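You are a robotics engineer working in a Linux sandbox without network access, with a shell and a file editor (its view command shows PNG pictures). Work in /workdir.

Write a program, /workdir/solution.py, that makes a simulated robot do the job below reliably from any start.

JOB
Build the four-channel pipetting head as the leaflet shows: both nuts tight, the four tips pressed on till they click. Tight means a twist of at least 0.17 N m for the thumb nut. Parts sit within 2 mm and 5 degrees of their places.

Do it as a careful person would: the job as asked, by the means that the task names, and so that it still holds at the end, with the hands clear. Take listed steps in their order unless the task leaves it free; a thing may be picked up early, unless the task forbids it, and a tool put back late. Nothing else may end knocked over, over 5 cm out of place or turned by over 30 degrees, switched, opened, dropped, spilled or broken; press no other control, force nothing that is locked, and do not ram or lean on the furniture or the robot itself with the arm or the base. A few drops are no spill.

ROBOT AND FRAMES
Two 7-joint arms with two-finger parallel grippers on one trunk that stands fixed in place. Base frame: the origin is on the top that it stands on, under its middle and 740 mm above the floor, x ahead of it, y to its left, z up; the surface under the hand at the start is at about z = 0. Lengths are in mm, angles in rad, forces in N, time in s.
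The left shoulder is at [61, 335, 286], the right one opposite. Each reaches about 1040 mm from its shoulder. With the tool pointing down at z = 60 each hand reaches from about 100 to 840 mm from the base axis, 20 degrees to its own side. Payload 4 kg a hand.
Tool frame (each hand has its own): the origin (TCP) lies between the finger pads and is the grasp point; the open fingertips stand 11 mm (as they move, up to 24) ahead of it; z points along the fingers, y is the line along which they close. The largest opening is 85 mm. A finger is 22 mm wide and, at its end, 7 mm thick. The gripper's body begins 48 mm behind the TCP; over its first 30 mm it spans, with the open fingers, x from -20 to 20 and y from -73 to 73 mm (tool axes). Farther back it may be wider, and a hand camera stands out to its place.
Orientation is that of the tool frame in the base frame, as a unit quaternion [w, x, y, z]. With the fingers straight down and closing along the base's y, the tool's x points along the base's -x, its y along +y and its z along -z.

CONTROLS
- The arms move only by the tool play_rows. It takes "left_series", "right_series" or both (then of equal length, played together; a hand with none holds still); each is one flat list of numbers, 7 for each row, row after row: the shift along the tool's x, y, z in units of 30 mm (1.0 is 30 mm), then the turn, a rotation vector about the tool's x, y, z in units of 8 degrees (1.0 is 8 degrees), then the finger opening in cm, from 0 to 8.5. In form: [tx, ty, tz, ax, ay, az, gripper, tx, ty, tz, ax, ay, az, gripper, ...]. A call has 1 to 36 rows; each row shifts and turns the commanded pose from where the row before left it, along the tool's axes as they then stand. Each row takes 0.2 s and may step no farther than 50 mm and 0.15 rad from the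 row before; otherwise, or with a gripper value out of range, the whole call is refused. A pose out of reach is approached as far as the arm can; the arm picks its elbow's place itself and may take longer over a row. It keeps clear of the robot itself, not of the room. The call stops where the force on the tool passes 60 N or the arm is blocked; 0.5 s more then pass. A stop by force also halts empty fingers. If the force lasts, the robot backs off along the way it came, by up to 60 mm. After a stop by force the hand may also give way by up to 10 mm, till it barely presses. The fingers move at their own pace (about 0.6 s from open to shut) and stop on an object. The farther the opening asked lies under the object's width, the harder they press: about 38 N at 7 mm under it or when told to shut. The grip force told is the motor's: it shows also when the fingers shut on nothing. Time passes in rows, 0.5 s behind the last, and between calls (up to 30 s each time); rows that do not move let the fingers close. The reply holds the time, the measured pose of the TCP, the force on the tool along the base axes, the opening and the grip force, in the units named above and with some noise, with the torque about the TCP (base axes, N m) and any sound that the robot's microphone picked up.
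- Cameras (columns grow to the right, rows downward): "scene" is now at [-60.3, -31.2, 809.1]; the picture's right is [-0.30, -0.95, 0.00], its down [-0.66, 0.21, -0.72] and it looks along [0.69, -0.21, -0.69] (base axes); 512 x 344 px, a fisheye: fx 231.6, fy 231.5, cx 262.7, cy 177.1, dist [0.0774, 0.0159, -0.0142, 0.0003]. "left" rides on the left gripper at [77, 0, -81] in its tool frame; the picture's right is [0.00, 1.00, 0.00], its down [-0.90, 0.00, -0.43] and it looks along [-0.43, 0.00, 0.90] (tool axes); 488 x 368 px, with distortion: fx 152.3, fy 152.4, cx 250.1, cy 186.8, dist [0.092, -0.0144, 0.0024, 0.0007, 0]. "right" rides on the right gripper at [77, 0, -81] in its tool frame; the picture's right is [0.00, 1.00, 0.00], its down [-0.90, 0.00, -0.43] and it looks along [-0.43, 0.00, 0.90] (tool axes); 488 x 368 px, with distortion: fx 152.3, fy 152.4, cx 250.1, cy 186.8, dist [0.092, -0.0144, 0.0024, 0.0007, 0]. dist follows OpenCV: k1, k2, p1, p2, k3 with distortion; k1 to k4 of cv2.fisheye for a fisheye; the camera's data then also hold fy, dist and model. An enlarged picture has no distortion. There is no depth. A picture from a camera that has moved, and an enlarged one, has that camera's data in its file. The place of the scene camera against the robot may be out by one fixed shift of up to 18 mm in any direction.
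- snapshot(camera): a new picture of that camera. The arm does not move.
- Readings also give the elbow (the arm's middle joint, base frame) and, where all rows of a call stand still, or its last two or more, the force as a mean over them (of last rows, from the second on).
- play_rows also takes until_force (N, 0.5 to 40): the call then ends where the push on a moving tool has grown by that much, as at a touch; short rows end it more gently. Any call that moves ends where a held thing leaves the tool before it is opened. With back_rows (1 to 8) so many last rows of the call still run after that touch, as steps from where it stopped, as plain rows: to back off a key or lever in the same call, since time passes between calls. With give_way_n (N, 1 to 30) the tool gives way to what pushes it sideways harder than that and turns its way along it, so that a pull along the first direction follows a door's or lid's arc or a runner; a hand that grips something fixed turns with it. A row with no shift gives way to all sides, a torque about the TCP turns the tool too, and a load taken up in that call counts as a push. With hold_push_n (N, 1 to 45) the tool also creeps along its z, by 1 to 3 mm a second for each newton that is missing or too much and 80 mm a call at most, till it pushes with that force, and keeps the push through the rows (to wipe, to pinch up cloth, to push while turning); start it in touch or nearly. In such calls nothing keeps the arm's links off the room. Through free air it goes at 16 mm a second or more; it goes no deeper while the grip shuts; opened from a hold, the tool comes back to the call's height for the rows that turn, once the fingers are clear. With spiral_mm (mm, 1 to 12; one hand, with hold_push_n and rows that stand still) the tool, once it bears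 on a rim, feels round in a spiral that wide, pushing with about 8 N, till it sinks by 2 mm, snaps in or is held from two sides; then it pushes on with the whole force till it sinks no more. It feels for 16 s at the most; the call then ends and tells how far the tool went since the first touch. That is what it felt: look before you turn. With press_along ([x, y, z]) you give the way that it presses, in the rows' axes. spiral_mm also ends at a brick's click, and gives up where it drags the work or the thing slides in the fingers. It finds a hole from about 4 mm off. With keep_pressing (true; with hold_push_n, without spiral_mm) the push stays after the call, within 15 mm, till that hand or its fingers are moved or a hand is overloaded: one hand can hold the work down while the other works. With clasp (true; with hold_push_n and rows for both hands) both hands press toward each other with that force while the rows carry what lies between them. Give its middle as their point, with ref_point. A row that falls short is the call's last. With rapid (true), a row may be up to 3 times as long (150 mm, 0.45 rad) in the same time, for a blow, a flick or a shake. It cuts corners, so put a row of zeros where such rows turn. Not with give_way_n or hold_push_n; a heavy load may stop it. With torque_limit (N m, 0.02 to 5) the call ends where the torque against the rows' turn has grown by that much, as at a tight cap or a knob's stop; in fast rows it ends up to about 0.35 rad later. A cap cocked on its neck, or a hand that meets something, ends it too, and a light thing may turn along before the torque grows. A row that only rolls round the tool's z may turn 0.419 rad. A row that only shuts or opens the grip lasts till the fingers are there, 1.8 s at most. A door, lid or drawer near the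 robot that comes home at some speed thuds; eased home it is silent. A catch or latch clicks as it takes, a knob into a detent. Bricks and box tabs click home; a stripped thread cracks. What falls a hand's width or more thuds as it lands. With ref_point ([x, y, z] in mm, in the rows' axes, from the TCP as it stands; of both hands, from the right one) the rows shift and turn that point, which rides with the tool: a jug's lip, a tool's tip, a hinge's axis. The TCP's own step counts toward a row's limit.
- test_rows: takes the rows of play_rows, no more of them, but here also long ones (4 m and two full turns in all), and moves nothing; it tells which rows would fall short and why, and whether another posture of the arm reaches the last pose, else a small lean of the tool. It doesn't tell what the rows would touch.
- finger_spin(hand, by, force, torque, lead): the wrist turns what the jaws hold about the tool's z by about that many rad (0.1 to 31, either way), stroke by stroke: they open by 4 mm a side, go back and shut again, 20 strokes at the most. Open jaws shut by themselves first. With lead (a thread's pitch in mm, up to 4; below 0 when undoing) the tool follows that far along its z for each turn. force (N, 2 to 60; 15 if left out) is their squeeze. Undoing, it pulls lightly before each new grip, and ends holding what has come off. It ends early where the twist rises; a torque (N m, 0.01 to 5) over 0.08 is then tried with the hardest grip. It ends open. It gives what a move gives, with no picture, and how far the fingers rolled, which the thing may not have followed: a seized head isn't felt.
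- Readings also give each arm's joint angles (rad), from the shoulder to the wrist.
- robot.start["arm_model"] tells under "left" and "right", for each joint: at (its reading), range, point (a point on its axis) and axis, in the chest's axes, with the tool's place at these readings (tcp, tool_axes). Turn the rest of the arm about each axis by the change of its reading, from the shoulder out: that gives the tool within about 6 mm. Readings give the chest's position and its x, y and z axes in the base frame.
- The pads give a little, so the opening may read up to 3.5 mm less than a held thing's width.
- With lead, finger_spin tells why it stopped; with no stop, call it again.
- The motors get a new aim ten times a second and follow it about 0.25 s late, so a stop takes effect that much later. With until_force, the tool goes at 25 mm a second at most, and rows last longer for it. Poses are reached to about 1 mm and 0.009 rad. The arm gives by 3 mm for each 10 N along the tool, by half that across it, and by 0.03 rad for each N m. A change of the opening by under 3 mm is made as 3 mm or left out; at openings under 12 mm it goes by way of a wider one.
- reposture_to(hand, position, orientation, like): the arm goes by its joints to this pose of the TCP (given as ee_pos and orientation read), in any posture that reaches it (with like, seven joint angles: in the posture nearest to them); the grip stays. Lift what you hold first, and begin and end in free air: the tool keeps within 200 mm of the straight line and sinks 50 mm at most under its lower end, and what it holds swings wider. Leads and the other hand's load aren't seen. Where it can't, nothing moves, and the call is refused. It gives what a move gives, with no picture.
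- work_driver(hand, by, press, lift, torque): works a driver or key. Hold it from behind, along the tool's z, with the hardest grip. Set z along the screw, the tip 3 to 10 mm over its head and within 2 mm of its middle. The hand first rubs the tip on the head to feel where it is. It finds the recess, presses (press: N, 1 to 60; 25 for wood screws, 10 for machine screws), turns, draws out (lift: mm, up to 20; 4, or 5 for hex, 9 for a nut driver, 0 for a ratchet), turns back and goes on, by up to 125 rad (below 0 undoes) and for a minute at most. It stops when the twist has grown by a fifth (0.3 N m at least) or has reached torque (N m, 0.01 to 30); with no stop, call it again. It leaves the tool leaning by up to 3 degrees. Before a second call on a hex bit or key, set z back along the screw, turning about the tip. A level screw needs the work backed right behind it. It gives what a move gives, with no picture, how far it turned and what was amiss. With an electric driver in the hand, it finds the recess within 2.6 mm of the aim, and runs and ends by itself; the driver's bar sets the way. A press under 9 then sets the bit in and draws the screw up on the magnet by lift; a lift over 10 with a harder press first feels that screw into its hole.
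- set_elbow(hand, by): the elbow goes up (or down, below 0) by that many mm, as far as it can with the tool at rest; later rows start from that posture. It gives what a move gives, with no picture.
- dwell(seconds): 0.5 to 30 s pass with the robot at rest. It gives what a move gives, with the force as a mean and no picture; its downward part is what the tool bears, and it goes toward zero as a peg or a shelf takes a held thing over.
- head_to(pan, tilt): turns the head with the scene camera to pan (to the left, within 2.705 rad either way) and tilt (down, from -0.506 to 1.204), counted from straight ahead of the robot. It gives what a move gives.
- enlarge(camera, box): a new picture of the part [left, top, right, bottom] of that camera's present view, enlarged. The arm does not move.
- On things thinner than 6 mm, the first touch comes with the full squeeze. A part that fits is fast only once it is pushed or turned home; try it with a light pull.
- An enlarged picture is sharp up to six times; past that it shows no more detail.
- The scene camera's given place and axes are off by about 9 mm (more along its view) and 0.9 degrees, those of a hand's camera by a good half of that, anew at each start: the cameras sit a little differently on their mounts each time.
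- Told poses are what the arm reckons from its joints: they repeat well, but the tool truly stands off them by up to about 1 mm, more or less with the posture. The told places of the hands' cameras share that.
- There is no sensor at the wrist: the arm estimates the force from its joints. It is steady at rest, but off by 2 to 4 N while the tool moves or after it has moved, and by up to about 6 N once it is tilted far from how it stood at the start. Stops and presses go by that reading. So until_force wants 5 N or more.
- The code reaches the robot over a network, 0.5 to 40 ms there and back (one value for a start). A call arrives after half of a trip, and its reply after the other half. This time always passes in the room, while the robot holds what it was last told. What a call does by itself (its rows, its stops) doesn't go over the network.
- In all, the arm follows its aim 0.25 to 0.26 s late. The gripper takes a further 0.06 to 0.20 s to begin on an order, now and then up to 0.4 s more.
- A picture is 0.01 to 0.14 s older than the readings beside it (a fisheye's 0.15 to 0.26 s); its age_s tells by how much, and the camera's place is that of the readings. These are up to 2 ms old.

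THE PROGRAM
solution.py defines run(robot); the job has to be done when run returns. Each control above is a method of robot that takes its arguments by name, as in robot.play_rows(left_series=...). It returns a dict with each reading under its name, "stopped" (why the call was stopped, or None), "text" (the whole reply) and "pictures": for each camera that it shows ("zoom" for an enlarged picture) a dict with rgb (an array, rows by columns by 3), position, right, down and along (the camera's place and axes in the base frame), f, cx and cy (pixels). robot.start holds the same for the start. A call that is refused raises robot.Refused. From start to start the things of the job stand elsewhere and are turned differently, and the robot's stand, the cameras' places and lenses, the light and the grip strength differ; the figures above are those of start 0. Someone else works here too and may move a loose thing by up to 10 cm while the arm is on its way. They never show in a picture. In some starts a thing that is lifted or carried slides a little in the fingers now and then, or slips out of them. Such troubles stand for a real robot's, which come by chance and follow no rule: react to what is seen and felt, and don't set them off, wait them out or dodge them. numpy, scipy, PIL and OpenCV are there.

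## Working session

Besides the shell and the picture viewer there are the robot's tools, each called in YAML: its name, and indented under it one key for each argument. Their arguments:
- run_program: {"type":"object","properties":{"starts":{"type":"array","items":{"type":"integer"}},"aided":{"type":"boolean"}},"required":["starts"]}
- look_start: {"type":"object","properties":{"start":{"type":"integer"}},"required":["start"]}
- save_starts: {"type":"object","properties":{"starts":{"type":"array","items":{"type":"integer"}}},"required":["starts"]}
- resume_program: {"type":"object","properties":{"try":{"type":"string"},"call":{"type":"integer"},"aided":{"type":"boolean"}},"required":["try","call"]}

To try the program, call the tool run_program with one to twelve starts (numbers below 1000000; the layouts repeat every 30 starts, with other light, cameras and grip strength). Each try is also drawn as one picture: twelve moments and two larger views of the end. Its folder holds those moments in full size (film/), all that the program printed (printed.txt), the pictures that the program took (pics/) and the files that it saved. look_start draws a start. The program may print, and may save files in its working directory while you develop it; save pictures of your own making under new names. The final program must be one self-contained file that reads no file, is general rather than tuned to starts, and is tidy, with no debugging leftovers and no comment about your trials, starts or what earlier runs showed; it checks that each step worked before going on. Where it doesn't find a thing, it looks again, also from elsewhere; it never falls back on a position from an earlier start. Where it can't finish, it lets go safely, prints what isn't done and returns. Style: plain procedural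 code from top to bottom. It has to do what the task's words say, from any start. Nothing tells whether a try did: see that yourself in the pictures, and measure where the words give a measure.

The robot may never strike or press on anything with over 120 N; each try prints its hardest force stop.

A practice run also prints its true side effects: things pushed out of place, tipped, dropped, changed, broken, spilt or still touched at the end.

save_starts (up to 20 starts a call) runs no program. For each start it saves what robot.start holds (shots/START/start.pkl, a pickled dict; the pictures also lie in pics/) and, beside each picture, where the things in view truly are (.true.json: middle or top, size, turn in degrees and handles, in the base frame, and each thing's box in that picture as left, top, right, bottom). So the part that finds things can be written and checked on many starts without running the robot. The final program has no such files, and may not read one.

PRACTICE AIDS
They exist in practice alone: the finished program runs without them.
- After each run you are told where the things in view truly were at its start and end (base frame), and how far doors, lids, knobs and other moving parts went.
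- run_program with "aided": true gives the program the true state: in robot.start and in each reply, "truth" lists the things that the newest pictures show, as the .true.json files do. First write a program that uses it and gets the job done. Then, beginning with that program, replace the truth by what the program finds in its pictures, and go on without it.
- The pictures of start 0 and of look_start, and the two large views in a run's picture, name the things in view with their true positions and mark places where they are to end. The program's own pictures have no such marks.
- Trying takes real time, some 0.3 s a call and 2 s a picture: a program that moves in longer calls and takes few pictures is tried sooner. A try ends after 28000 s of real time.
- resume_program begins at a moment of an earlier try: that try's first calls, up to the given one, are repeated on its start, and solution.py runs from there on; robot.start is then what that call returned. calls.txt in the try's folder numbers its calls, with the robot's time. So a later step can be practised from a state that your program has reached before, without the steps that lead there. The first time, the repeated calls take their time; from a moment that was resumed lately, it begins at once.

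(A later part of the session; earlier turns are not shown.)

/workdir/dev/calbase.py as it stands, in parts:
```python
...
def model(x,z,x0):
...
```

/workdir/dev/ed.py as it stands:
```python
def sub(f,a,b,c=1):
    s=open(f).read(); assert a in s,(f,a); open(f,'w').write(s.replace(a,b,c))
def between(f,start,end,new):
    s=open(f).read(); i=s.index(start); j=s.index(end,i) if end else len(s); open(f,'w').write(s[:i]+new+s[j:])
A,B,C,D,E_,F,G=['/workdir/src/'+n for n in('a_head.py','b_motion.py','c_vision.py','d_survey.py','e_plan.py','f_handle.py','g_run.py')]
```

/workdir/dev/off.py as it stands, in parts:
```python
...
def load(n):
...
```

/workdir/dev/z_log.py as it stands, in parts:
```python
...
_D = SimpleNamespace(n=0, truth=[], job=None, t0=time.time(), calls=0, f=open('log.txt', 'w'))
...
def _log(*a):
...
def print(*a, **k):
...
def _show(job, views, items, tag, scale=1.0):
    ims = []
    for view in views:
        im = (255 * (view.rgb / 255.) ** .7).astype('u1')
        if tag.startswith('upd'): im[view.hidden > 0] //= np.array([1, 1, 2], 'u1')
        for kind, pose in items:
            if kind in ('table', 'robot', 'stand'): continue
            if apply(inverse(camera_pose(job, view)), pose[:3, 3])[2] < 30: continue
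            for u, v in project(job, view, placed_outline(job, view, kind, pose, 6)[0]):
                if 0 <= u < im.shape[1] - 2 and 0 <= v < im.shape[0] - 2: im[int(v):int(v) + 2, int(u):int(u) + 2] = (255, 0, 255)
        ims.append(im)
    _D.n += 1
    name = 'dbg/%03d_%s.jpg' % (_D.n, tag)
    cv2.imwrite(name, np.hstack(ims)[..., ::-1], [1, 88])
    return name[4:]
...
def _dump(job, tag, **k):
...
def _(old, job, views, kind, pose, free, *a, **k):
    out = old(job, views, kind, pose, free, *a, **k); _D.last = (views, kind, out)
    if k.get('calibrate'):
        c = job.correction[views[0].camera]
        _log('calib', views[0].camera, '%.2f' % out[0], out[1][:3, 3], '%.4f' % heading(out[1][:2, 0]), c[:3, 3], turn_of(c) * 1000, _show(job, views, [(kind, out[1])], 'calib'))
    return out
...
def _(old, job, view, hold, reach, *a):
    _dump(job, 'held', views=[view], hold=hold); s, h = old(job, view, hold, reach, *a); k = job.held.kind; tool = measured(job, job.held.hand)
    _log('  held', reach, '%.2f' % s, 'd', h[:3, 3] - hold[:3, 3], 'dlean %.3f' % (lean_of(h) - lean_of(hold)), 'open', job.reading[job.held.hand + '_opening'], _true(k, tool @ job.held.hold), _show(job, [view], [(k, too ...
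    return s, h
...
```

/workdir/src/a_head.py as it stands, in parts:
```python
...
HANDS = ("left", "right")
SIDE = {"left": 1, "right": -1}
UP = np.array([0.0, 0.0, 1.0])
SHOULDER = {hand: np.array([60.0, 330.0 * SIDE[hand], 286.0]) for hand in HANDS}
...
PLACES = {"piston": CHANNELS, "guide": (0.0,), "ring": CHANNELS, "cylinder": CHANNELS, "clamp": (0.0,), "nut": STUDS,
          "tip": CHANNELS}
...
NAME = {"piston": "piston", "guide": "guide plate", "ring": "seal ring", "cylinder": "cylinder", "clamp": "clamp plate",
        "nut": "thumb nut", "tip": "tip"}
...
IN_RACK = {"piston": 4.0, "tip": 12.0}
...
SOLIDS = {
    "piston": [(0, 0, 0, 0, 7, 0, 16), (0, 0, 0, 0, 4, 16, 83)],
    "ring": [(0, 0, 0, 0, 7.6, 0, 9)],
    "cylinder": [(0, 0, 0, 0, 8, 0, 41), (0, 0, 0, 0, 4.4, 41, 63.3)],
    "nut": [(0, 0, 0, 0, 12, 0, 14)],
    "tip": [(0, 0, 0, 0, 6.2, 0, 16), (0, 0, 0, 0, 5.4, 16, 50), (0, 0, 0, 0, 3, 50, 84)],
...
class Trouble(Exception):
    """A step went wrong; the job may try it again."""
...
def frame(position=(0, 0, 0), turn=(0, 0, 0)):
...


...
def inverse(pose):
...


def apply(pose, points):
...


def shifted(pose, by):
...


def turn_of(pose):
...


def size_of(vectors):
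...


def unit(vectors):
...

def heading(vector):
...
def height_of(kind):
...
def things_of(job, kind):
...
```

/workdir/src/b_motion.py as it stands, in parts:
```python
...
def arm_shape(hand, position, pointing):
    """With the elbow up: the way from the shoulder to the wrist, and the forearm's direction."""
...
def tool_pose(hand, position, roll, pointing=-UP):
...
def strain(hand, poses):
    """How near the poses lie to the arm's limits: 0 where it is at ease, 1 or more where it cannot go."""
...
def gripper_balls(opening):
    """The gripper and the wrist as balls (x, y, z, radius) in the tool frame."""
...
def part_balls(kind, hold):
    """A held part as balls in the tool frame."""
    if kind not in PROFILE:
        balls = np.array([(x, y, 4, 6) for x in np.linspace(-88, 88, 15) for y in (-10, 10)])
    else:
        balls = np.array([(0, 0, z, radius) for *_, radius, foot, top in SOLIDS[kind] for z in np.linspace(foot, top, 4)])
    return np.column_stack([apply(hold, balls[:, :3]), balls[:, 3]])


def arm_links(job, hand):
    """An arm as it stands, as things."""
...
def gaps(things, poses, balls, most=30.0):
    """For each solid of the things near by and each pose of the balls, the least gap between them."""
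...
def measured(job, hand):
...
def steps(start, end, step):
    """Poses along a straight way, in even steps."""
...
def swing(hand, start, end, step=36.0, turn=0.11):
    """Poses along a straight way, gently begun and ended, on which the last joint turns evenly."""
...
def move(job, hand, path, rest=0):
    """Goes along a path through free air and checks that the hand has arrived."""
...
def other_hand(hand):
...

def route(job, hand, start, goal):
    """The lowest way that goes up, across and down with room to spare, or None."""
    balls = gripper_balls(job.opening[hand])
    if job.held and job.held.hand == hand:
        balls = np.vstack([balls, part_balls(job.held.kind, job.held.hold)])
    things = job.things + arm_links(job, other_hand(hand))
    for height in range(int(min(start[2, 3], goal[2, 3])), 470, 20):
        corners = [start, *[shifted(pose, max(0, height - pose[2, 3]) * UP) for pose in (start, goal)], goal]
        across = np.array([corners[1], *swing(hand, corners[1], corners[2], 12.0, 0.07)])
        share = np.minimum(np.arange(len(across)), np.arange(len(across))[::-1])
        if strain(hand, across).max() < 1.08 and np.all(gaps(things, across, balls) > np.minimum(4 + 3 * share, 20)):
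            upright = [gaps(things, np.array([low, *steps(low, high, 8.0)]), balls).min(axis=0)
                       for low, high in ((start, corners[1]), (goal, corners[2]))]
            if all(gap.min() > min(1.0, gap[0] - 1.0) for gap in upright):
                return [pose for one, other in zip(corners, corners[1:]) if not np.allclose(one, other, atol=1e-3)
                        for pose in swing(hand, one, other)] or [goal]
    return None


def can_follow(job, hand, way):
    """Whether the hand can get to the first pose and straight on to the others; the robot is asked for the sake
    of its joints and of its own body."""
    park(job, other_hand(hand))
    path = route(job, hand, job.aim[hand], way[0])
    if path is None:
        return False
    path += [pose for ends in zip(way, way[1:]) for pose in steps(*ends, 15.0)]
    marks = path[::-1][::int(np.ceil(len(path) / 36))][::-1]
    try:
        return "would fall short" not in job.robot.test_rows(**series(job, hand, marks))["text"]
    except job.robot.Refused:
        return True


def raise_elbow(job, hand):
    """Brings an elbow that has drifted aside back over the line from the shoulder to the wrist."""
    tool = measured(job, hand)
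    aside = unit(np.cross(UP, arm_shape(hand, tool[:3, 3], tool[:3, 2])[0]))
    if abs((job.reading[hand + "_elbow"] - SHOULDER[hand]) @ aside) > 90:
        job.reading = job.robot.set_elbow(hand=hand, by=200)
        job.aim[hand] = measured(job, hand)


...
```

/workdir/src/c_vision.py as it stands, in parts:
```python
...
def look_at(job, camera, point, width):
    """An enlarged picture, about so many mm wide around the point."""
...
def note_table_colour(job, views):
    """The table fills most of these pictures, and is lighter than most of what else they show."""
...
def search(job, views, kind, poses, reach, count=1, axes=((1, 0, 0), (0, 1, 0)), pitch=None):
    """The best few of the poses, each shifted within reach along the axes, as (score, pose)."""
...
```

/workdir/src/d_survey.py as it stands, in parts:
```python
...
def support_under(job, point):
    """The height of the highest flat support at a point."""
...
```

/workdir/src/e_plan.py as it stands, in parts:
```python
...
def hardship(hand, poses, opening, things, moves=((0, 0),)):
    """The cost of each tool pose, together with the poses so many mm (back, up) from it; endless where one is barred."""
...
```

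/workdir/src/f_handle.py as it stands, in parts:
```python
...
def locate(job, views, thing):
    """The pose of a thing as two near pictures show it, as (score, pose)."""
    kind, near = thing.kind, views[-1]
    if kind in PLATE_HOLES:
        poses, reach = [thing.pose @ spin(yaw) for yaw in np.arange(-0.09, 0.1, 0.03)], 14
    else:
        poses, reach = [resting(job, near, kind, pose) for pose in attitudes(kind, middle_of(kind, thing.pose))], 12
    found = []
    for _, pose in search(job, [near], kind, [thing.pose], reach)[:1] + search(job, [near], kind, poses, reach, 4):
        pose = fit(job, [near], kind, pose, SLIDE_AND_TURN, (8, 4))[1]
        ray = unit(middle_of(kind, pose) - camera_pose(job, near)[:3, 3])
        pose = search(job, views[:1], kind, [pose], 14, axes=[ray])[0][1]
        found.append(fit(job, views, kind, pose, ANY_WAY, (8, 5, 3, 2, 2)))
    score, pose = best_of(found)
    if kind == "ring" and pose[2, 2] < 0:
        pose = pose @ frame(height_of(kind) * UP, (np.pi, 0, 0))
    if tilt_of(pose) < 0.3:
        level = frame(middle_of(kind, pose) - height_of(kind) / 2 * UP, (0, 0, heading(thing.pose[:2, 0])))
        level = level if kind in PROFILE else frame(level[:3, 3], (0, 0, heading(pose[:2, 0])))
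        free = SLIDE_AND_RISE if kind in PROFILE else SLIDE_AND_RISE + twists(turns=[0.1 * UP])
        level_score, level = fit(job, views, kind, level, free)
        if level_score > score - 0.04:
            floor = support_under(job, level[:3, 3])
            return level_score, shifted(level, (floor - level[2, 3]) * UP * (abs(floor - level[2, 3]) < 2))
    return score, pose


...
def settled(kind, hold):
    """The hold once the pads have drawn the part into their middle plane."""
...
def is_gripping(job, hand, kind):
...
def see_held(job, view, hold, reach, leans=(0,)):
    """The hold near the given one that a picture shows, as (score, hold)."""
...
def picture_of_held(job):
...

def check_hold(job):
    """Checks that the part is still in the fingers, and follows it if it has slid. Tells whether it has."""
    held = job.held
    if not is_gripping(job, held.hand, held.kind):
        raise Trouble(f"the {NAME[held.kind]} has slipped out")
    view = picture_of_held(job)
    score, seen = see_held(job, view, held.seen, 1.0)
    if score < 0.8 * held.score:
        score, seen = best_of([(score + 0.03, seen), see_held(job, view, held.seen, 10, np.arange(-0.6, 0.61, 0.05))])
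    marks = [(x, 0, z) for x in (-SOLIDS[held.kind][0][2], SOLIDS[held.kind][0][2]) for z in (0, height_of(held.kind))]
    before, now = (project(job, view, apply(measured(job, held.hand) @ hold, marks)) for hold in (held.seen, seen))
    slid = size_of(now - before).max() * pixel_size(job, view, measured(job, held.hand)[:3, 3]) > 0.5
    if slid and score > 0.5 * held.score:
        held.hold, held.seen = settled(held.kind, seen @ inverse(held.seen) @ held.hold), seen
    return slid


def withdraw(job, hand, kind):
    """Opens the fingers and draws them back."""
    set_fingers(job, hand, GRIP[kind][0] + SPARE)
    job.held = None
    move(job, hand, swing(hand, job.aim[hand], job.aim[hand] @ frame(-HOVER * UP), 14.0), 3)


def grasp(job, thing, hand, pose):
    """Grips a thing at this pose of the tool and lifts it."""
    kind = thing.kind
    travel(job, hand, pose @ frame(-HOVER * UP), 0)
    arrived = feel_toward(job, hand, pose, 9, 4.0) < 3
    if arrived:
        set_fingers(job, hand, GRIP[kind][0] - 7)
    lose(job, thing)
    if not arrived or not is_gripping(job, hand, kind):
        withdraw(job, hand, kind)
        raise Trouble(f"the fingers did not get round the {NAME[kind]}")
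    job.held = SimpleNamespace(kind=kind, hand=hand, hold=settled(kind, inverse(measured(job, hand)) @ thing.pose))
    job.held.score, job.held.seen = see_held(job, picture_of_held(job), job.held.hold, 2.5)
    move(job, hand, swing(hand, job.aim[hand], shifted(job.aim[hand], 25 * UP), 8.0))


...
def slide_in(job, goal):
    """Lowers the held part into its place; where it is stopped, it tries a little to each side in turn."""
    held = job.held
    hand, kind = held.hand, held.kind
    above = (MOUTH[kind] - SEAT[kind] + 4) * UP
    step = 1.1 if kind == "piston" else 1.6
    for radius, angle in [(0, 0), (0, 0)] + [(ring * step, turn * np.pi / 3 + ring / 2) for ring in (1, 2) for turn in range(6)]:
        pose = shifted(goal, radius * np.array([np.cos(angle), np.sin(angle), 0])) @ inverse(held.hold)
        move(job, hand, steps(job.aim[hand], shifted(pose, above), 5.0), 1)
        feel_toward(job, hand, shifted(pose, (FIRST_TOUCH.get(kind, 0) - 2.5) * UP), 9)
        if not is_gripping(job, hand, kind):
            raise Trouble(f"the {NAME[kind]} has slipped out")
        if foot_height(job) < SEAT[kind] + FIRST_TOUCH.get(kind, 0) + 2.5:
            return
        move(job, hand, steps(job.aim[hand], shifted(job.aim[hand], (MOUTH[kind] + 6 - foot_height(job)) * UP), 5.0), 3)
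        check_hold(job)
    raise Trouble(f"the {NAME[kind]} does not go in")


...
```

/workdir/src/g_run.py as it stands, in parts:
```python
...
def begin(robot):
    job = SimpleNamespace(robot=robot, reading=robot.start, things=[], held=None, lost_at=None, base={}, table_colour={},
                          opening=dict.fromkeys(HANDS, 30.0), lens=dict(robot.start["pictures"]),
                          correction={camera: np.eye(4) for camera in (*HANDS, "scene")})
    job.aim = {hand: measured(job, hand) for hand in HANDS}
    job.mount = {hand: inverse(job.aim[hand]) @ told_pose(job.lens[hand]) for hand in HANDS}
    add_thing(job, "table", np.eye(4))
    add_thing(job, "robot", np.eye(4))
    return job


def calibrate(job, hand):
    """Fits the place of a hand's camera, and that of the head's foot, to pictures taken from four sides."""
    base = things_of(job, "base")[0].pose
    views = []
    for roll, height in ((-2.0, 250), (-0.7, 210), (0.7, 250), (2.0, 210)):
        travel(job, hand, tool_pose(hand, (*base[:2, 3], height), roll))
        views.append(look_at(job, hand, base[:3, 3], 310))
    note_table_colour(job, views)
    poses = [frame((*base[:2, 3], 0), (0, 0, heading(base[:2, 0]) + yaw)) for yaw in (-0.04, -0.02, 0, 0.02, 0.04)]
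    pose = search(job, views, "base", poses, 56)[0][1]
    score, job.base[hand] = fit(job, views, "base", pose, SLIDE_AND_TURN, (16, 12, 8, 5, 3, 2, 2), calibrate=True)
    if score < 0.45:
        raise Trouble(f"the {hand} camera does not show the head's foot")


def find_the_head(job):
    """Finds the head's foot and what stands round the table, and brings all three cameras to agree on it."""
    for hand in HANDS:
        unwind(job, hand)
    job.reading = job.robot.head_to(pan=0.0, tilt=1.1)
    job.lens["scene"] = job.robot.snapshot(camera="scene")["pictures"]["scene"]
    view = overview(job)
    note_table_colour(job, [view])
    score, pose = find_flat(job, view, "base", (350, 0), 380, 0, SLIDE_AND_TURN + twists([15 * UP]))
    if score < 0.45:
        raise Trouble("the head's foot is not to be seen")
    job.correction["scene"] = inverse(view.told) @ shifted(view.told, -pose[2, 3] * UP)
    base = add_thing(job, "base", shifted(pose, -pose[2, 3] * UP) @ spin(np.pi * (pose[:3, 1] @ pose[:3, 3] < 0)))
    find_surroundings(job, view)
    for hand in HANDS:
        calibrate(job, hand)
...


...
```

View /workdir/pics/m.jpg

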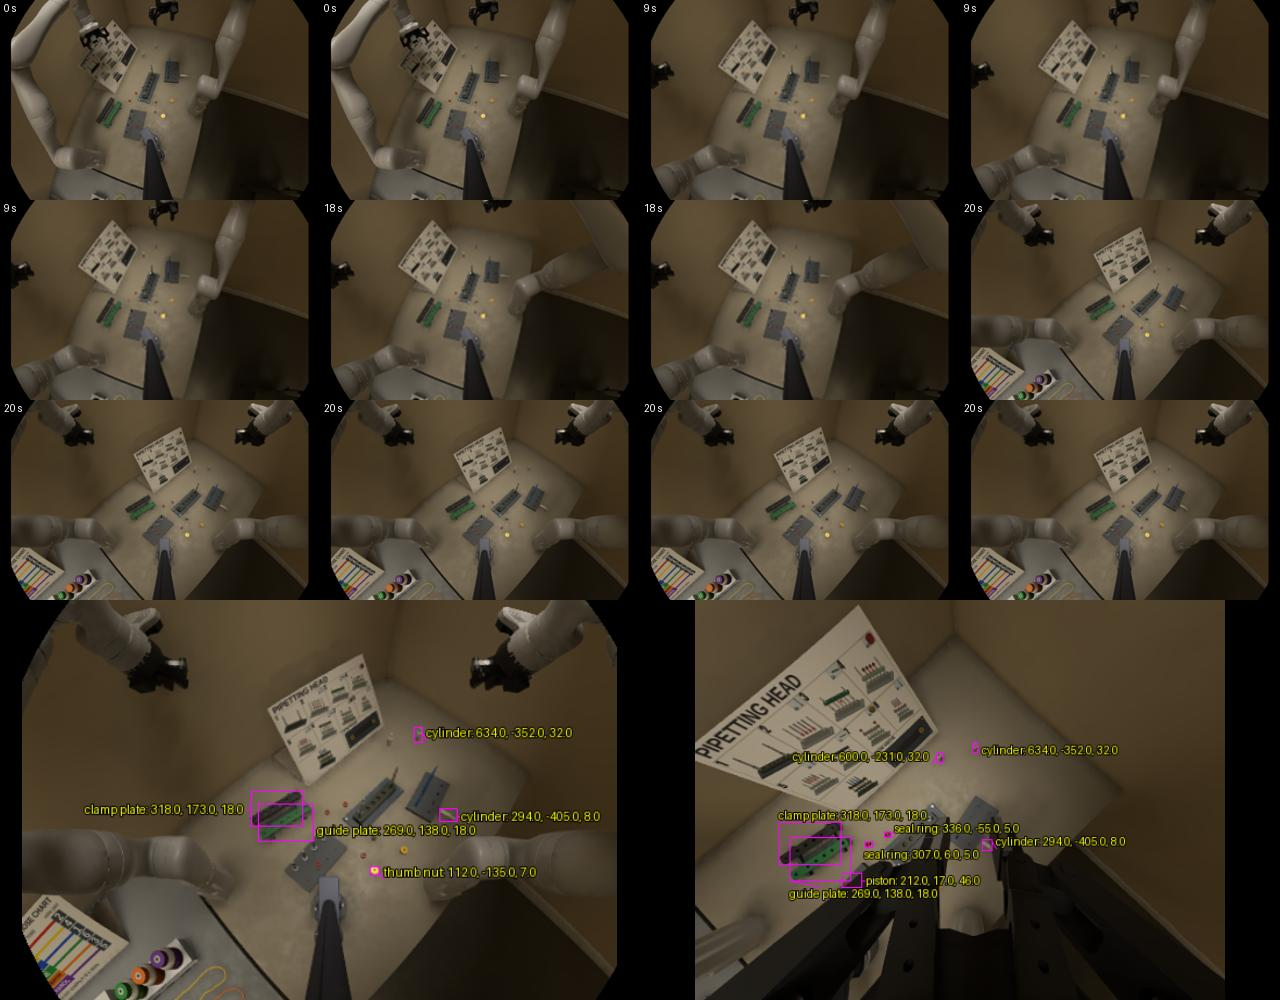

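```bash
cd /workdir && head -c 7000 runs/017_start0/log.txt; echo ------; python3 - <<'E'
import pickle,numpy as np
np.set_printoptions(precision=2,suppress=True,linewidth=200)
for n in range(20):
    s=pickle.load(open(f'shots/{n}/start.pkl','rb'))
    print(n,*[f"{np.array(s[h+'_ee_pos']).round()} q{np.array(s[h+'_joint angles'])} e{np.array(s[h+'_elbow']).round()}" for h in('left','right')],sep=' | ')
s=pickle.load(open(f'shots/0/start.pkl','rb'))
for j in s['arm_model']['left']['joints'] if 'joints' in s['arm_model']['left'] else s['arm_model']['left'].items(): print(j)
E
```

```text
   1.1 c2     reposture_to left clock: 9.1 [-0.017, -0.342, -0.009, 1.7, -0.003, 1.262, 0.009] [380.3, 329.6, 480.1] [0.02, -0.24, 0.05]
  10.6 c4     reposture_to right clock: 18.8 [-0.012, -0.342, 0.0, 1.702, -0.009, 1.262, 0.014] [380.2, -330.5, 479.7] [-0.38, -0.11, -0.28]
  45.8 c29 calib left 0.82 [329.6 -43.1   0. ] -1.5751 [  0.83   2.56 -10.41] [-2.76 -3.68 -2.03] 001_calib.jpg
  58.3 c35     set_elbow right clock: 59.9 [0.389, 0.379, -0.543, 1.785, 0.227, 1.044, -0.927] [340.8, -45.4, 210.0] [-0.22, 0.07, -0.07]
  64.0 c38     set_elbow right clock: 65.8 [0.487, 0.304, -0.4, 1.717, 0.129, 1.141, 0.572] [340.4, -43.7, 249.5] [-0.37, 0.1, -0.09]
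  69.7 c40 calib right 0.82 [331.93 -44.31   0.  ] -1.5679 [1.73 0.43 0.15] [-5.41  9.64  3.26] 002_calib.jpg
  76.2 c56 update scene gone [] missing [] 003_upd.jpg
 106.4 c61     set_elbow right clock: 108.5 [1.0, 0.635, -0.171, 1.318, 0.11, 1.197, -0.312] [304.8, 149.6, 201.6] [-0.24, 0.13, -0.19]
 110.7 c63 locate piston right 0.59 [286.65 211.37   3.69] tilt 0.00 moved [ 0.35 -0.61 -0.31] TRUE d=[ 0.65  0.37 -0.81] tilt 0 004_loc.jpg
 110.7 c64 grasp piston right hold [ 0.   0.  82.2] lean -0.00 tilt 0.00 roll -0.31 strain 0.00
 115.0 c66   feel 9 off [-0.45  0.43  0.41] F [-0.6, 2.2, 0.1] 
 116.4 c68   held 2.5 0.46 d [0.17 0.98 0.08] dlean 0.007 open 8.0 TRUE d=[ 0.27  0.7  -0.81] tilt 0 005_held.jpg
 118.2 c69 PRINT Trying again: the piston cannot be put there as it is held.
 124.5 c73   held 1.0 0.56 d [-0.76 -0.08  0.46] dlean -0.000 open 8.0 TRUE d=[ 0.96  0.73 -0.31] tilt 0 006_held.jpg
 127.6 c75   feel 8 off [-0.41  0.47  0.09] F [0.9, 1.0, -0.5] foot -0.6
 131.2 c77 set_down piston [430.39   6.81   0.01] 0.00
 136.3 c83 locate piston right 0.61 [281.97 169.85   4.39] tilt 0.00 moved [0.38 0.18 0.39] TRUE d=[ 0.97  0.85 -0.11] tilt 0 007_loc.jpg
 136.3 c84 grasp piston right hold [ 0.   0.  82.2] lean -0.00 tilt 0.00 roll -0.29 strain 0.00
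 140.7 c86   feel 9 off [-0.27  0.55  0.51] F [-0.3, 1.8, 0.8] 
 142.0 c88   held 2.5 0.41 d [0.05 0.92 0.46] dlean 0.005 open 7.6 TRUE d=[ 0.45  1.3  -0.11] tilt 0 008_held.jpg
 149.1 c92   held 1.0 0.51 d [-0.23 -0.25 -1.58] dlean -0.014 open 7.6 TRUE d=[ 1.27  1.11 -0.31] tilt 0 009_held.jpg
 149.1 c92   SLID [-0.23 -0.   -1.59] -0.014
 150.5 c94     play_rows stopped: stopped in row 6 (right hand): the force on the tool changed by as much as was asked; the commanded pose now lies on the row's line, as far along as the tool got
 152.6 c94   feel 9 off [-0.62  0.44  4.38] F [-0.2, 1.2, 0.8] foot 21.9
 156.2 c97 seated piston 0.60 [-0.04 -0.42  0.06] TRUE d=[ 1.82  0.19 -0.5 ] tilt 0 010_seat.jpg real 301
 161.9 c101     set_elbow left clock: 163.7 [0.639, -0.389, 0.328, 1.709, 0.279, 1.307, -0.307] [379.6, 330.1, 479.6] [-0.03, -0.04, -0.07]
 169.4 c105 locate piston left 0.65 [289.78 253.74   5.61] tilt 0.00 moved [-2.31  0.5   1.61] TRUE d=[-1.22  0.74  1.11] tilt 0 011_loc.jpg
 169.4 c106 grasp piston left hold [ 0.   0.  82.2] lean -0.00 tilt 0.00 roll 0.40 strain 0.82
 173.8 c108   feel 9 off [ 0.42 -0.24 -0.01] F [0.5, 2.1, 0.5] 
 175.1 c110   held 2.5 0.40 d [-0.04 -0.86  0.34] dlean 0.001 open 8.0 TRUE d=[-1.18  0.29  1.11] tilt 0 012_held.jpg
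 184.2 c114   held 1.0 0.49 d [-1.02  1.47 -1.35] dlean -0.012 open 8.0 TRUE d=[-0.12  1.53  1.81] tilt 0 013_held.jpg
 184.2 c114   SLID [-1.01 -0.   -1.35] -0.012
 185.5 c116     play_rows stopped: stopped in row 6 (left hand): the force on the tool changed by as much as was asked; the commanded pose now lies on the row's line, as far along as the tool got
 187.6 c116   feel 9 off [ 0.04 -0.55  5.15] F [1.7, 2.0, -0.7] foot 22.7
 189.3 c118   held 1.0 0.52 d [-0.82  0.09  0.48] dlean -0.008 open 8.0 TRUE d=[-0.07  0.9   2.75] tilt 1 014_held.jpg
 190.3 c120     play_rows stopped: stopped in row 6 (left hand): the force on the tool changed by as much as was asked; the commanded pose now lies on the row's line, as far along as the tool got
 192.3 c120   feel 9 off [ 0.74 -0.15  5.35] F [0.0, 1.6, -0.7] foot 22.9
 194.0 c122   held 1.0 0.51 d [-1.11 -0.3   0.08] dlean -0.012 open 8.0 TRUE d=[-0.27  1.    2.25] tilt 0 015_held.jpg
 194.0 c122   SLID [-1.1   0.    0.08] -0.012
 195.0 c124     play_rows stopped: stopped in row 6 (left hand): the force on the tool changed by as much as was asked; the commanded pose now lies on the row's line, as far along as the tool got
 196.9 c124   feel 9 off [-0.82 -0.06  5.05] F [1.2, 2.4, 0.9] foot 22.5
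 198.7 c126   held 1.0 0.51 d [-0.34 -0.12  0.79] dlean -0.001 open 8.0 TRUE d=[-0.28  2.11  2.25] tilt 0 016_held.jpg
 199.7 c128     play_rows stopped: stopped in row 6 (left hand): the force on the tool changed by as much as was asked; the commanded pose now lies on the row's line, as far along as the tool got
 201.7 c128   feel 9 off [ 0.02 -0.43  5.25] F [0.6, 0.2, 0.8] foot 22.7
 203.4 c130   held 1.0 0.51 d [-0.46  0.11  0.62] dlean 0.001 open 8.0 TRUE d=[0.22 1.61 2.25] tilt 1 017_held.jpg
 204.4 c132     play_rows stopped: stopped in row 6 (left hand): the force on the tool changed by as much as was asked; the commanded pose now lies on the row's line, as far along as the tool got
 206.3 c132   feel 9 off [ 0.98 -0.4   5.05] F [0.4, 1.8, 0.9] foot 22.5
 208.1 c134   held 1.0 0.54 d [-0.02  0.35 -0.3 ] dlean -0.005 open 7.6 TRUE d=[-0.12  1.91  2.55] tilt 0 018_held.jpg
 209.1 c136     play_rows stopped: stopped in row 6 (left hand): the force on the tool changed by as much as was asked; the commanded pose now lies on the row's line, as far along as the tool got
 211.1 c136   feel 9 off [0.51 0.5  5.15] F [0.4, 0.9, 0.8] foot 22.6
 212.8 c138   held 1.0 0.55 d [-0.66 -0.07  0.56] dlean -0.005 open 7.6 TRUE d=[-0.69  1.51  2.45] tilt 0 019_held.jpg
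 213.8 c140     play_rows stopped: stopped in row 6 (left hand): the force on the tool changed by as much as was asked; the commanded pose now lies on the row's line, as far along as the tool got
 215.7 c140   feel 9 off [ 0.27 -0.63  5.35] F [0.1, 0.8, 0.9] foot 22.8
 217.5 c142   held 1.0 0.53 d [-0.15  0.25 -1.25] dlean 0.014 open 8.0 TRUE d=[0.35 0.74 2.54] tilt 1 020_held.jpg
 217.5 c142   SLID [-0.15 -0.   -1.25] 0.014
 218.5 c144     play_rows stopped: stopped in row 6 (left hand): the force on the tool changed by as much as was asked; the commanded pose now lies on the row's line, as far along as the tool got
 220.4 c144   feel 9 off [-0.19 -0.33  6.41] F [-0.2, 1.3, 0.8] foot 23.9
 222.1 c146   held 1.0 0.51 d [-0.07 -0.27 -0.09] dlean 0.004 open 8.0 TRUE d=[0.   1.83 3.31] tilt 2 021_held.jpg
 223.1 c148     play_rows stopped: stopped in row 3 (left hand): the force on the tool changed by as much as was asked; the commanded pose now lies on the row's line, as far along as the tool got
 224.3 c148   feel 9 off [ 0.56  0.05 16.41] F [0.1, 2.0, -0.3] foot 33.9
 225.6 c150   held 1.0 0.46 d [-0.88 -0.08 -1.92] dlean -0.028 open 7.6 TRUE d=[-0.2   1.53  4.21] tilt 3 022_held.jpg
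 225.6 c150   SLID [-0.87 -0.   -1.92] -0.028
 226.6 c------
0 | [439. 136. 338.] q[ 0.1   0.32 -0.53  1.42  0.16  1.45  2.52] e[190. 324. 686.] | [ 493. -231.  305.] q[-0.4   0.5  -1.    1.44  0.42  1.42  2.53] e[ 240. -414.  657.]
1 | [511. 364. 313.] q[-0.79  0.73 -1.43  1.38  0.72  1.61  2.59] e[246. 533. 604.] | [366. -86. 360.] q[ 0.43  0.2  -0.3   1.47  0.06  1.48  2.41] e[ 138. -301.  698.]
2 | [455.  64. 362.] q[ 0.17  0.49 -0.76  1.16  0.33  1.6   2.29] e[253. 305. 659.] | [ 511. -404.  315.] q[ 0.51  0.51  1.12  1.42 -0.45  1.49 -2.56] e[ 246. -235.  651.]
3 | [304. 222. 407.] q[ 0.95 -0.14  0.45  1.66  0.06  1.61  2.64] e[ 32. 379. 703.] | [ 433. -155.  353.] q[-0.1   0.32 -0.76  1.42  0.22  1.49  2.49] e[ 187. -350.  687.]
4 | [435. 149. 342.] q[-0.14  0.36 -0.85  1.43  0.27  1.47  2.44] e[201. 357. 681.] | [ 339. -165.  408.] q[ 0.31  0.03 -0.23  1.51  0.01  1.6   2.6 ] e[  72. -332.  706.]
5 | [439. 321. 363.] q[ 2.18 -0.68  1.36  1.53  0.67  1.73  2.39] e[215. 536. 618.] | [374. -43. 410.] q[ 0.75  0.27  0.02  1.22 -0.01  1.66  2.41] e[ 145. -258.  692.]
6 | [348. 142. 407.] q[ 0.2   0.09 -0.41  1.45  0.04  1.61  2.53] e[ 95. 329. 705.] | [ 492. -232.  308.] q[-0.41  0.51 -1.02  1.44  0.43  1.44  2.53] e[ 239. -417.  657.]
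7 | [537.  84. 326.] q[ 0.23  0.61 -0.51  1.02  0.28  1.57  2.48] e[292. 282. 633.] | [ 396. -419.  363.] q[ 0.83  0.14  1.27  1.62 -0.13  1.48 -2.69] e[ 111. -289.  702.]
8 | [440. 321. 375.] q[-0.87  0.41 -1.34  1.45  0.4   1.59  2.7 ] e[157. 461. 674.] | [366. -86. 364.] q[ 0.41  0.2  -0.34  1.46  0.07  1.49  2.4 ] e[ 139. -302.  698.]
9 | [460.   8. 390.] q[ 0.63  0.51 -0.09  0.92  0.04  1.72  2.44] e[227. 215. 654.] | [ 300. -227.  409.] q[ 1.27 -0.2   0.69  1.67  0.13  1.63  2.55] e[  44. -407.  699.]
10 | [368.  79. 352.] q[ 0.44  0.22 -0.31  1.47  0.07  1.46  2.39] e[144. 297. 697.] | [ 371. -273.  389.] q[ 2.   -0.46  1.25  1.62  0.44  1.67  2.39] e[ 145. -490.  666.]
11 | [413. 203. 358.] q[ 0.03  0.17 -0.38  1.52  0.06  1.46  2.73] e[129. 334. 701.] | [ 427. -169.  336.] q[-0.21  0.32 -0.85  1.49  0.24  1.44  2.49] e[ 184. -364.  687.]
12 | [365.  88. 339.] q[ 0.42  0.21 -0.31  1.53  0.06  1.41  2.41] e[139. 301. 698.] | [ 453. -300.  322.] q[-0.79  0.53 -1.38  1.55  0.52  1.5   2.53] e[ 200. -485.  652.]
13 | [337. 168. 390.] q[ 0.34  0.02 -0.19  1.57  0.01  1.55  2.61] e[ 70. 332. 707.] | [ 432. -158.  317.] q[-0.1   0.33 -0.74  1.52  0.22  1.38  2.49] e[ 190. -350.  685.]
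14 | [368.  79. 391.] q[ 0.46  0.21 -0.29  1.36  0.06  1.58  2.4 ] e[140. 296. 698.] | [ 410. -209.  379.] q[-0.53  0.3  -1.17  1.46  0.28  1.56  2.52] e[ 158. -398.  689.]
15 | [504. 374. 339.] q[ 0.58  0.45  1.09  1.39 -0.4   1.53 -2.66] e[222. 234. 662.] | [372. -60. 401.] q[ 0.68  0.24 -0.04  1.28  0.01  1.62  2.42] e[ 140. -272.  695.]
16 | [360. 286. 386.] q[ 2.04 -0.59  1.12  1.66  0.53  1.74  2.24] e[172. 531. 638.] | [374. -47. 389.] q[ 0.71  0.26 -0.03  1.29  0.01  1.59  2.4 ] e[ 146. -264.  693.]
17 | [457.  54. 383.] q[ 0.48  0.43 -0.22  1.08  0.09  1.64  2.47] e[216. 255. 669.] | [ 332. -317.  368.] q[ 1.8  -0.57  1.03  1.78  0.48  1.67  2.34] e[ 119. -546.  642.]
18 | [325. 189. 408.] q[ 0.57 -0.04  0.08  1.57  0.    1.61  2.65] e[ 51. 342. 706.] | [ 353. -131.  397.] q[ 0.2   0.12 -0.45  1.46  0.05  1.58  2.49] e[ 107. -327.  704.]
19 | [372. 269. 319.] q[ 2.1  -0.57  1.29  1.81  0.55  1.51  2.25] e[180. 517. 643.] | [373. -48. 316.] q[ 0.61  0.28 -0.17  1.5   0.05  1.36  2.37] e[ 158. -269.  690.]
('at', [0.09791, 0.32184, -0.52814, 1.41651, 0.16109, 1.44723, 2.51729])
('range', [[-3.05433, 3.05433], [-2.19911, 2.19911], [-3.05433, 3.05433], [0.03491, 2.53073], [-3.05433, 3.05433], [-2.04204, 2.04204], [-3.05433, 3.05433]])
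('point', [[60.0, 330.0, -128.3], [60.5, 335.3, 0.0], [127.4, 335.2, 199.6], [190.1, 323.5, 400.2], [354.4, 197.5, 375.3], [439.6, 136.0, 362.2], [439.3, 135.9, 194.7]])
('axis', [[0.0, 0.0, -1.0], [0.0978, 0.9952, 0.0], [0.3148, -0.0309, 0.9486], [0.5602, 0.8129, -0.1594], [0.8055, -0.5795, -0.1243], [0.584, 0.8118, -0.0003], [-0.0009, 0.0004, -1.0]])
('slides', [False, False, False, False, False, False, False])
('tcp', [439.2, 136.0, 52.7])
('tool_axes', [[-1.0, -0.0006, 0.0009], [-0.0006, 1.0, 0.0004], [-0.0009, 0.0004, -1.0]])
```

```bash
cd /workdir && python3 - <<'E'
exec(open('dev/ed.py').read())
sub(B,'''        balls = np.array([(x, y, 4, 6) for x in np.linspace(-88, 88, 15) for y in (-10, 10)])
    else:
        balls = np.array([(0, 0, z, radius) for *_, radius, foot, top in SOLIDS[kind] for z in np.linspace(foot, top, 4)])
''','''        balls = np.array([(x, y, 4, 4) for x in np.linspace(-88, 88, 23) for y in (-11, 11)])
    else:
        balls = np.array([(0, 0, z, radius) for *_, radius, foot, top in SOLIDS[kind] for z in np.linspace(foot, top, 4)])
        balls[:, 2] = np.clip(balls[:, 2], balls[:, 3], height_of(kind) - balls[:, 3])
''')
between(B,'def route(job','def can_follow','''def route(job, hand, start, goal):
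    """The lowest way that goes up, across and down with room to spare, or None. A long way also stays over
    whatever part may stand unnoticed on the table."""
    balls = gripper_balls(job.opening[hand])
    if job.held and job.held.hand == hand:
        balls = np.vstack([balls, part_balls(job.held.kind, job.held.hold)])
    things = job.things + arm_links(job, other_hand(hand))
    lowest = min(start[2, 3], goal[2, 3])
    if size_of((goal - start)[:2, 3]) > 110:
        lowest = max(lowest, 90 + (balls[:, 2] + balls[:, 3]).max())
    for height in range(int(lowest), 470, 20):
        corners = [start, *[shifted(pose, max(0, height - pose[2, 3]) * UP) for pose in (start, goal)], goal]
        across = np.array([corners[1], *swing(hand, corners[1], corners[2], 12.0, 0.07)])
        share = np.minimum(np.arange(len(across)), np.arange(len(across))[::-1])
        if strain(hand, across).max() < 1.08 and np.all(gaps(things, across, balls) > np.minimum(4 + 3 * share, 20)):
            upright = [gaps(things, np.array([low, *steps(low, high, 8.0)]), balls).min(axis=0)
                       for low, high in ((start, corners[1]), (goal, corners[2]))]
            if all(gap.min() > min(1.0, gap[0] - 1.0) for gap in upright):
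                return [pose for one, other in zip(corners, corners[1:]) if not np.allclose(one, other, atol=1e-3)
                        for pose in swing(hand, one, other)] or [goal]
    return None


''')
between(B,'def raise_elbow',None,'''def elbow_drift(job, hand):
    """How far the elbow stands aside of the upright plane through the shoulder and the wrist."""
    tool = measured(job, hand)
    aside = unit(np.cross(UP, arm_shape(hand, tool[:3, 3], tool[:3, 2])[0]))
    return abs((job.reading[hand + "_elbow"] - SHOULDER[hand]) @ aside)


def is_parked(job, hand):
    return size_of(job.aim[hand][:3, 3] - job.parking[hand][:3, 3]) < 20


def travel(job, hand, goal, rest=3):
    if goal is not job.parking[hand]:
        park(job, other_hand(hand))
    if elbow_drift(job, hand) > 130 and not is_parked(job, hand):
        job.reading = job.robot.set_elbow(hand=hand, by=200)
        job.aim[hand] = measured(job, hand)
    path = route(job, hand, job.aim[hand], goal)
    if path is None:
        raise Trouble(f"the {hand} hand has no free way to {np.round(goal[:3, 3])}")
    move(job, hand, path, rest)


def unwind(job, hand, goal):
    """Takes an arm by its joints to a pose in free air, into the posture that has the elbow up."""
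    x, y, z, w = Rotation.from_matrix(goal[:3, :3]).as_quat()
    like = [-float(heading(goal[:3, 3] - SHOULDER[hand])), 0, 0, 1.4, 0, 1.3, 0]
    job.reading = job.robot.reposture_to(hand=hand, position=goal[:3, 3].tolist(), like=like,
                                         orientation=[float(part) for part in (w, x, y, z)])
    job.aim[hand] = measured(job, hand)


def park(job, hand):
    if not is_parked(job, hand):
        travel(job, hand, job.parking[hand], 0)
        if np.abs(job.reading[hand + "_joint angles"][2::2]).max() > 0.7:
            unwind(job, hand, job.parking[hand])


def raise_the_arms(job):
    """Parks both arms high over the table, each toward where its hand began, since no wall stands that way."""
    bearings = {hand: heading(job.aim[hand][:3, 3] - SHOULDER[hand]) for hand in HANDS}
    crowding = max(0, bearings["right"] - bearings["left"] - 0.8) / 2
    for hand in HANDS:
        around = frame(SHOULDER[hand] * [1, 1, 0], (bearings[hand] + SIDE[hand] * crowding) * UP)
        job.parking[hand] = tool_pose(hand, apply(around, (460, 0, 810)), 0, around[:3, :3] @ (1, 0, -0.3))
        move(job, hand, steps(job.aim[hand], shifted(job.aim[hand], max(1, 390 - job.aim[hand][2, 3]) * UP), 20))
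        unwind(job, hand, tool_pose(hand, apply(around, (330, 0, 440)), 0))
        move(job, hand, swing(hand, job.aim[hand], job.parking[hand]))
''')
sub(G,'lost_at=None, base={}, table_colour={},\n                          opening','lost_at=None, base={}, parking={},\n                          table_colour={}, opening')
sub(G,'''    for hand in HANDS:
        unwind(job, hand)
''','''    raise_the_arms(job)
''')
sub(G,'''    for roll, height in ((-2.0, 250), (-0.7, 210), (0.7, 250), (2.0, 210)):
        travel(job, hand, tool_pose(hand, (*base[:2, 3], height), roll))
        views.append(look_at(job, hand, base[:3, 3], 310))
    note_table_colour(job, views)
    poses = [frame((*base[:2, 3], 0), (0, 0, heading(base[:2, 0]) + yaw)) for yaw in (-0.04, -0.02, 0, 0.02, 0.04)]
    pose = search(job, views, "base", poses, 56)[0][1]
''','''    for roll, height in ((-2.09, 260), (0, 260), (2.09, 260), (2.09, 135), (0, 135), (-2.09, 135)):
        travel(job, hand, tool_pose(hand, (*base[:2, 3], height), roll))
        views.append(look_at(job, hand, base[:3, 3], 310 if height > 200 else 260))
    note_table_colour(job, views[:3])
    poses = [frame((*base[:2, 3], 0), (0, 0, heading(base[:2, 0]) + yaw)) for yaw in (-0.04, -0.02, 0, 0.02, 0.04)]
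    pose = search(job, views[:3], "base", poses, 56)[0][1]
''')
sub(G,'from four sides','from three sides and two heights')
E
cat > dev/e3.py <<'E'
# offline: start-up moves against the walls; routes from park to planned hovers
exec(open('/workdir/dev/off.py').read())
def fk(model,q):
    T=np.eye(4)
    for p,a,at,qq in zip(model['point'],model['axis'],model['at'],q):
        p=np.array(p)+[0,0,285.7]; T=T@frame(p,np.array(a)*(qq-at))@frame(-p)
    P=np.eye(4);P[:3,:3]=np.array(model['tool_axes']).T;P[:3,3]=np.array(model['tcp'])+[0,0,285.7]
    return T@P
from scipy.optimize import least_squares
for n in map(int,sys.argv[1:]):
    s=pickle.load(open(f'/workdir/shots/{n%30}/start.pkl','rb'))
    things,reading=pickle.load(open(f'/workdir/pics/world_{n}.pkl','rb'))
    for t in things: t.barred={h:[] for h in HANDS}; t.solids=SOLIDS[t.kind]
    job=SimpleNamespace(things=things,reading=dict(s),held=None,opening={h:30. for h in HANDS},parking={})
    job.aim={h:measured(job,h) for h in HANDS}
    walls=[t for t in things if t.kind in('wall','leaflet')]
    bearings = {hand: heading(job.aim[hand][:3, 3] - SHOULDER[hand]) for hand in HANDS}
    crowding = max(0, bearings["right"] - bearings["left"] - 0.8) / 2
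    out=[]
    for hand in HANDS:
        around = frame(SHOULDER[hand] * [1, 1, 0], (bearings[hand] + SIDE[hand] * crowding) * UP)
        job.parking[hand] = tool_pose(hand, apply(around, (460, 0, 810)), 0, around[:3, :3] @ (1, 0, -0.3))
        mid=tool_pose(hand, apply(around, (330, 0, 440)), 0); m=s['arm_model'][hand]
        q1=least_squares(lambda q:np.r_[(fk(m,q)-mid)[:3,3]/100,turn_of(inverse(mid)@fk(m,q)),.01*q[2]],[-bearings[hand],0,0,1.4,0,1.3,0]).x
        P=np.array([fk(m,q) for q in np.linspace(m['at'],q1,20)])
        g0=gaps(walls,P,gripper_balls(30.),300.).min(0)
        W=np.array(swing(hand,mid,job.parking[hand]))
        out.append('%s az %.2f gap start %.0f joint %.0f swing %.0f strain %.2f'%(hand[0],bearings[hand],g0[0],g0.min(),gaps(walls,W,gripper_balls(30.),300.).min(),strain(hand,W).max()))
        p=job.parking[hand];job.reading[hand+'_ee_pos']=p[:3,3];job.reading[hand+'_orientation']=np.roll(Rotation.from_matrix(p[:3,:3]).as_quat(),1)
        job.reading[hand+'_elbow']=apply(around,(-80,0,698));job.aim[hand]=p
    base=things_of(job,'base')[0].pose; bad=[]
    for hand in HANDS:
        for roll,z in ((-2.09,260),(-2.09,135)):
            if route(job,hand,job.parking[hand],tool_pose(hand,(*base[:2,3],z),roll)) is None: bad.append(('cal',hand,z))
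        for t in things:
            if t.kind in PLACES:
                for roll in(-1.5,0,1.5):
                    g=tool_pose(hand,(*t.pose[:2,3],130),roll)
                    if np.isfinite(hardship(hand,g[None],30.,things)[0]) and route(job,hand,job.parking[hand],g) is None: bad.append((t.kind,hand[0],roll,t.pose[:2,3].round().tolist(),round(float(strain(hand,g)),2)))
    print(n,*out,bad,flush=True)
E
python3 dev/e3.py 0 1 2 3 4 5 6 7 8 9 40 41 42 43 44 45 46 48 49; ls pics/world_*
```

```text
0 l az -0.47 gap start 234 joint 234 swing 234 strain 0.49 r az 0.23 gap start 170 joint 170 swing 195 strain 0.49 []
1 l az 0.08 gap start 148 joint 148 swing 176 strain 0.49 r az 0.67 gap start 292 joint 292 swing 225 strain 0.49 []
2 l az -0.59 gap start 223 joint 223 swing 266 strain 0.49 r az -0.16 gap start 162 joint 162 swing 193 strain 0.49 []
3 l az -0.42 gap start 300 joint 247 swing 195 strain 0.49 r az 0.44 gap start 218 joint 218 swing 200 strain 0.49 []
4 l az -0.45 gap start 154 joint 154 swing 130 strain 0.49 r az 0.54 gap start 244 joint 188 swing 137 strain 0.49 [('cylinder', 'l', 1.5, [177.0, -305.0], 0.44), ('ring', 'r', 1.5, [96.0, 205.0], 0.0)]
5 l az -0.02 gap start 199 joint 199 swing 154 strain 0.49 r az 0.74 gap start 263 joint 263 swing 235 strain 0.49 [('cylinder', 'l', -1.5, [437.0, -174.0], 0.28), ('cylinder', 'l', 0, [437.0, -174.0], 0.28), ('cylinder', 'l', 1.5, [437.0, -174.0], 0.28)]
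6 l az -0.58 gap start 219 joint 200 swing 151 strain 0.49 r az 0.22 gap start 75 joint 75 swing 91 strain 0.49 []
7 l az -0.48 gap start 16 joint 16 swing 113 strain 0.49 r az -0.26 gap start 170 joint 147 swing 94 strain 0.49 []
8 l az -0.02 gap start 186 joint 182 swing 141 strain 0.49 r az 0.67 gap start 262 joint 262 swing 237 strain 0.49 [('tip', 'l', -1.5, [224.0, -301.0], 0.5)]
9 l az -0.68 gap start 146 joint 146 swing 180 strain 0.49 r az 0.40 gap start 300 joint 186 swing 134 strain 0.49 []
40 l az -0.68 gap start 259 joint 259 swing 242 strain 0.49 r az 0.18 gap start 267 joint 208 swing 157 strain 0.49 [('nut', 'l', 0, [199.0, -348.0], 0.89)]
41 l az -0.35 gap start 210 joint 210 swing 162 strain 0.49 r az 0.41 gap start 200 joint 200 swing 176 strain 0.49 []
42 l az -0.67 gap start 282 joint 282 swing 256 strain 0.49 r az 0.08 gap start 196 joint 190 swing 166 strain 0.49 [('clamp', 'r', -1.5, [502.0, 186.0], 0.77), ('clamp', 'r', 0, [502.0, 186.0], 0.77), ('clamp', 'r', 1.5, [502.0, 186.0], 0.77)]
43 l az -0.53 gap start 300 joint 283 swing 231 strain 0.49 r az 0.43 gap start 225 joint 225 swing 208 strain 0.49 []
44 l az -0.68 gap start 224 joint 224 swing 175 strain 0.49 r az 0.33 gap start 181 joint 167 swing 115 strain 0.49 []
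45 l az 0.10 gap start 169 joint 169 swing 190 strain 0.49 r az 0.71 gap start 297 joint 297 swing 290 strain 0.49 []
46 l az -0.15 gap start 242 joint 171 swing 120 strain 0.49 r az 0.73 gap start 232 joint 232 swing 220 strain 0.49 []
48 l az -0.49 gap start 300 joint 220 swing 168 strain 0.49 r az 0.60 gap start 281 joint 241 swing 190 strain 0.49 []
49 l az -0.19 gap start 260 joint 202 swing 151 strain 0.49 r az 0.73 gap start 235 joint 235 swing 240 strain 0.49 [('nut', 'l', 0, [94.0, -173.0], 0.0)]
pics/world_0.pkl
pics/world_1.pkl
pics/world_2.pkl
pics/world_3.pkl
pics/world_4.pkl
pics/world_40.pkl
pics/world_41.pkl
pics/world_42.pkl
pics/world_43.pkl
pics/world_44.pkl
pics/world_45.pkl
pics/world_46.pkl
pics/world_48.pkl
pics/world_49.pkl
pics/world_5.pkl
pics/world_6.pkl
pics/world_7.pkl
pics/world_8.pkl
pics/world_9.pkl
```

```bash
cd /workdir && python3 - <<'E'
exec(open('dev/ed.py').read())
sub(B,'''    whatever part may stand unnoticed on the table."""
    balls''','''    whatever part may stand unnoticed on the table; the way to and from the parking pose leads by the ready pose."""
    ready = job.ready[hand]
    if goal is job.parking[hand]:
        path = route(job, hand, start, ready)
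        return path and path + swing(hand, ready, goal)
    if start[2, 3] > 600:
        path = route(job, hand, ready, goal)
        return path and swing(hand, start, ready) + path
    balls''')
sub(B,'''        move(job, hand, steps(job.aim[hand], shifted(job.aim[hand], max(1, 390 - job.aim[hand][2, 3]) * UP), 20))
        unwind(job, hand, tool_pose(hand, apply(around, (330, 0, 440)), 0))
''','''        job.ready[hand] = tool_pose(hand, apply(around, (330, 0, 380)), 0)
        move(job, hand, steps(job.aim[hand], shifted(job.aim[hand], max(1, 380 - job.aim[hand][2, 3]) * UP), 20))
        unwind(job, hand, job.ready[hand])
''')
sub(G,'parking={},','parking={}, ready={},')
sub('dev/e3.py','parking={})','parking={},ready={})')
sub('dev/e3.py',"mid=tool_pose(hand, apply(around, (330, 0, 440)), 0);","mid=job.ready[hand]=tool_pose(hand, apply(around, (330, 0, 380)), 0);")

# height of a part that stands in a rack, and the check of the hold
sub(F,'''            floor = support_under(job, level[:3, 3])
            return level_score, shifted(level, (floor - level[2, 3]) * UP * (abs(floor - level[2, 3]) < 2))''',
'''            floor = support_under(job, level[:3, 3])
            drop = min(level[2, 3] - floor, level[2, 3] - IN_RACK.get(kind, floor) * (floor > 0), key=abs)
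            return level_score, shifted(level, -drop * UP * (abs(drop) < 2.5))''')
between(F,'def check_hold','def withdraw','''def check_hold(job):
    """Checks that the part is still in the fingers, and follows it if it has slid. Tells whether it has."""
    held = job.held
    if not is_gripping(job, held.hand, held.kind):
        raise Trouble(f"the {NAME[held.kind]} has slipped out")
    view, tool = picture_of_held(job), measured(job, held.hand)
    score = search(job, [view], held.kind, [tool @ held.hold], 0.9, axes=[tool[:3, 0], tool[:3, 1]])[0][0]
    best, seen = see_held(job, view, held.hold, 10, np.arange(-0.6, 0.61, 0.05))
    slid = best > max(0.3, 1.25 * score)
    if slid:
        held.hold = settled(held.kind, seen)
    return slid


''')
sub(F,'''    job.held.score, job.held.seen = see_held(job, picture_of_held(job), job.held.hold, 2.5)
''','')
sub(F,'FIRST_TOUCH.get(kind, 0) + 2.5:','FIRST_TOUCH.get(kind, 0) + 3.5:')
sub('dev/z_log.py',"""    _log('  held', reach, '%.2f' % s,""","""    _log('  held', '%.2f' % search(job, [view], k, [tool @ hold], 0.9, axes=[tool[:3, 0], tool[:3, 1]])[0][0], '%.2f' % s,""")
sub('dev/z_log.py',"""    out = old(job, views, kind, pose, free, *a, **k); _D.last""","""    if k.get('calibrate'): _dump(job, 'calib', views=views, pose=pose)
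    out = old(job, views, kind, pose, free, *a, **k); _D.last""")
sub('dev/z_log.py',"cv2.imwrite(name, np.hstack(ims)[..., ::-1], [1, 88])","cv2.imwrite(name, np.hstack([cv2.resize(i, ims[0].shape[1::-1]) for i in ims])[..., ::-1], [1, 88])")
E
python3 dev/e3.py 4 5 7 8 40 42 49
```

```text
4 l az -0.45 gap start 154 joint 154 swing 130 strain 0.49 r az 0.54 gap start 244 joint 188 swing 137 strain 0.49 [('cylinder', 'l', 1.5, [177.0, -305.0], 0.44), ('ring', 'r', 1.5, [96.0, 205.0], 0.0)]
5 l az -0.02 gap start 199 joint 199 swing 154 strain 0.49 r az 0.74 gap start 263 joint 263 swing 235 strain 0.49 []
7 l az -0.48 gap start 16 joint 16 swing 113 strain 0.49 r az -0.26 gap start 170 joint 147 swing 94 strain 0.49 []
8 l az -0.02 gap start 186 joint 184 swing 141 strain 0.49 r az 0.67 gap start 262 joint 262 swing 237 strain 0.49 []
40 l az -0.68 gap start 259 joint 259 swing 242 strain 0.49 r az 0.18 gap start 267 joint 208 swing 157 strain 0.49 []
42 l az -0.67 gap start 282 joint 282 swing 256 strain 0.49 r az 0.08 gap start 196 joint 195 swing 166 strain 0.49 []
49 l az -0.19 gap start 260 joint 202 swing 151 strain 0.49 r az 0.73 gap start 235 joint 235 swing 240 strain 0.49 [('nut', 'l', 0, [94.0, -173.0], 0.0)]
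```

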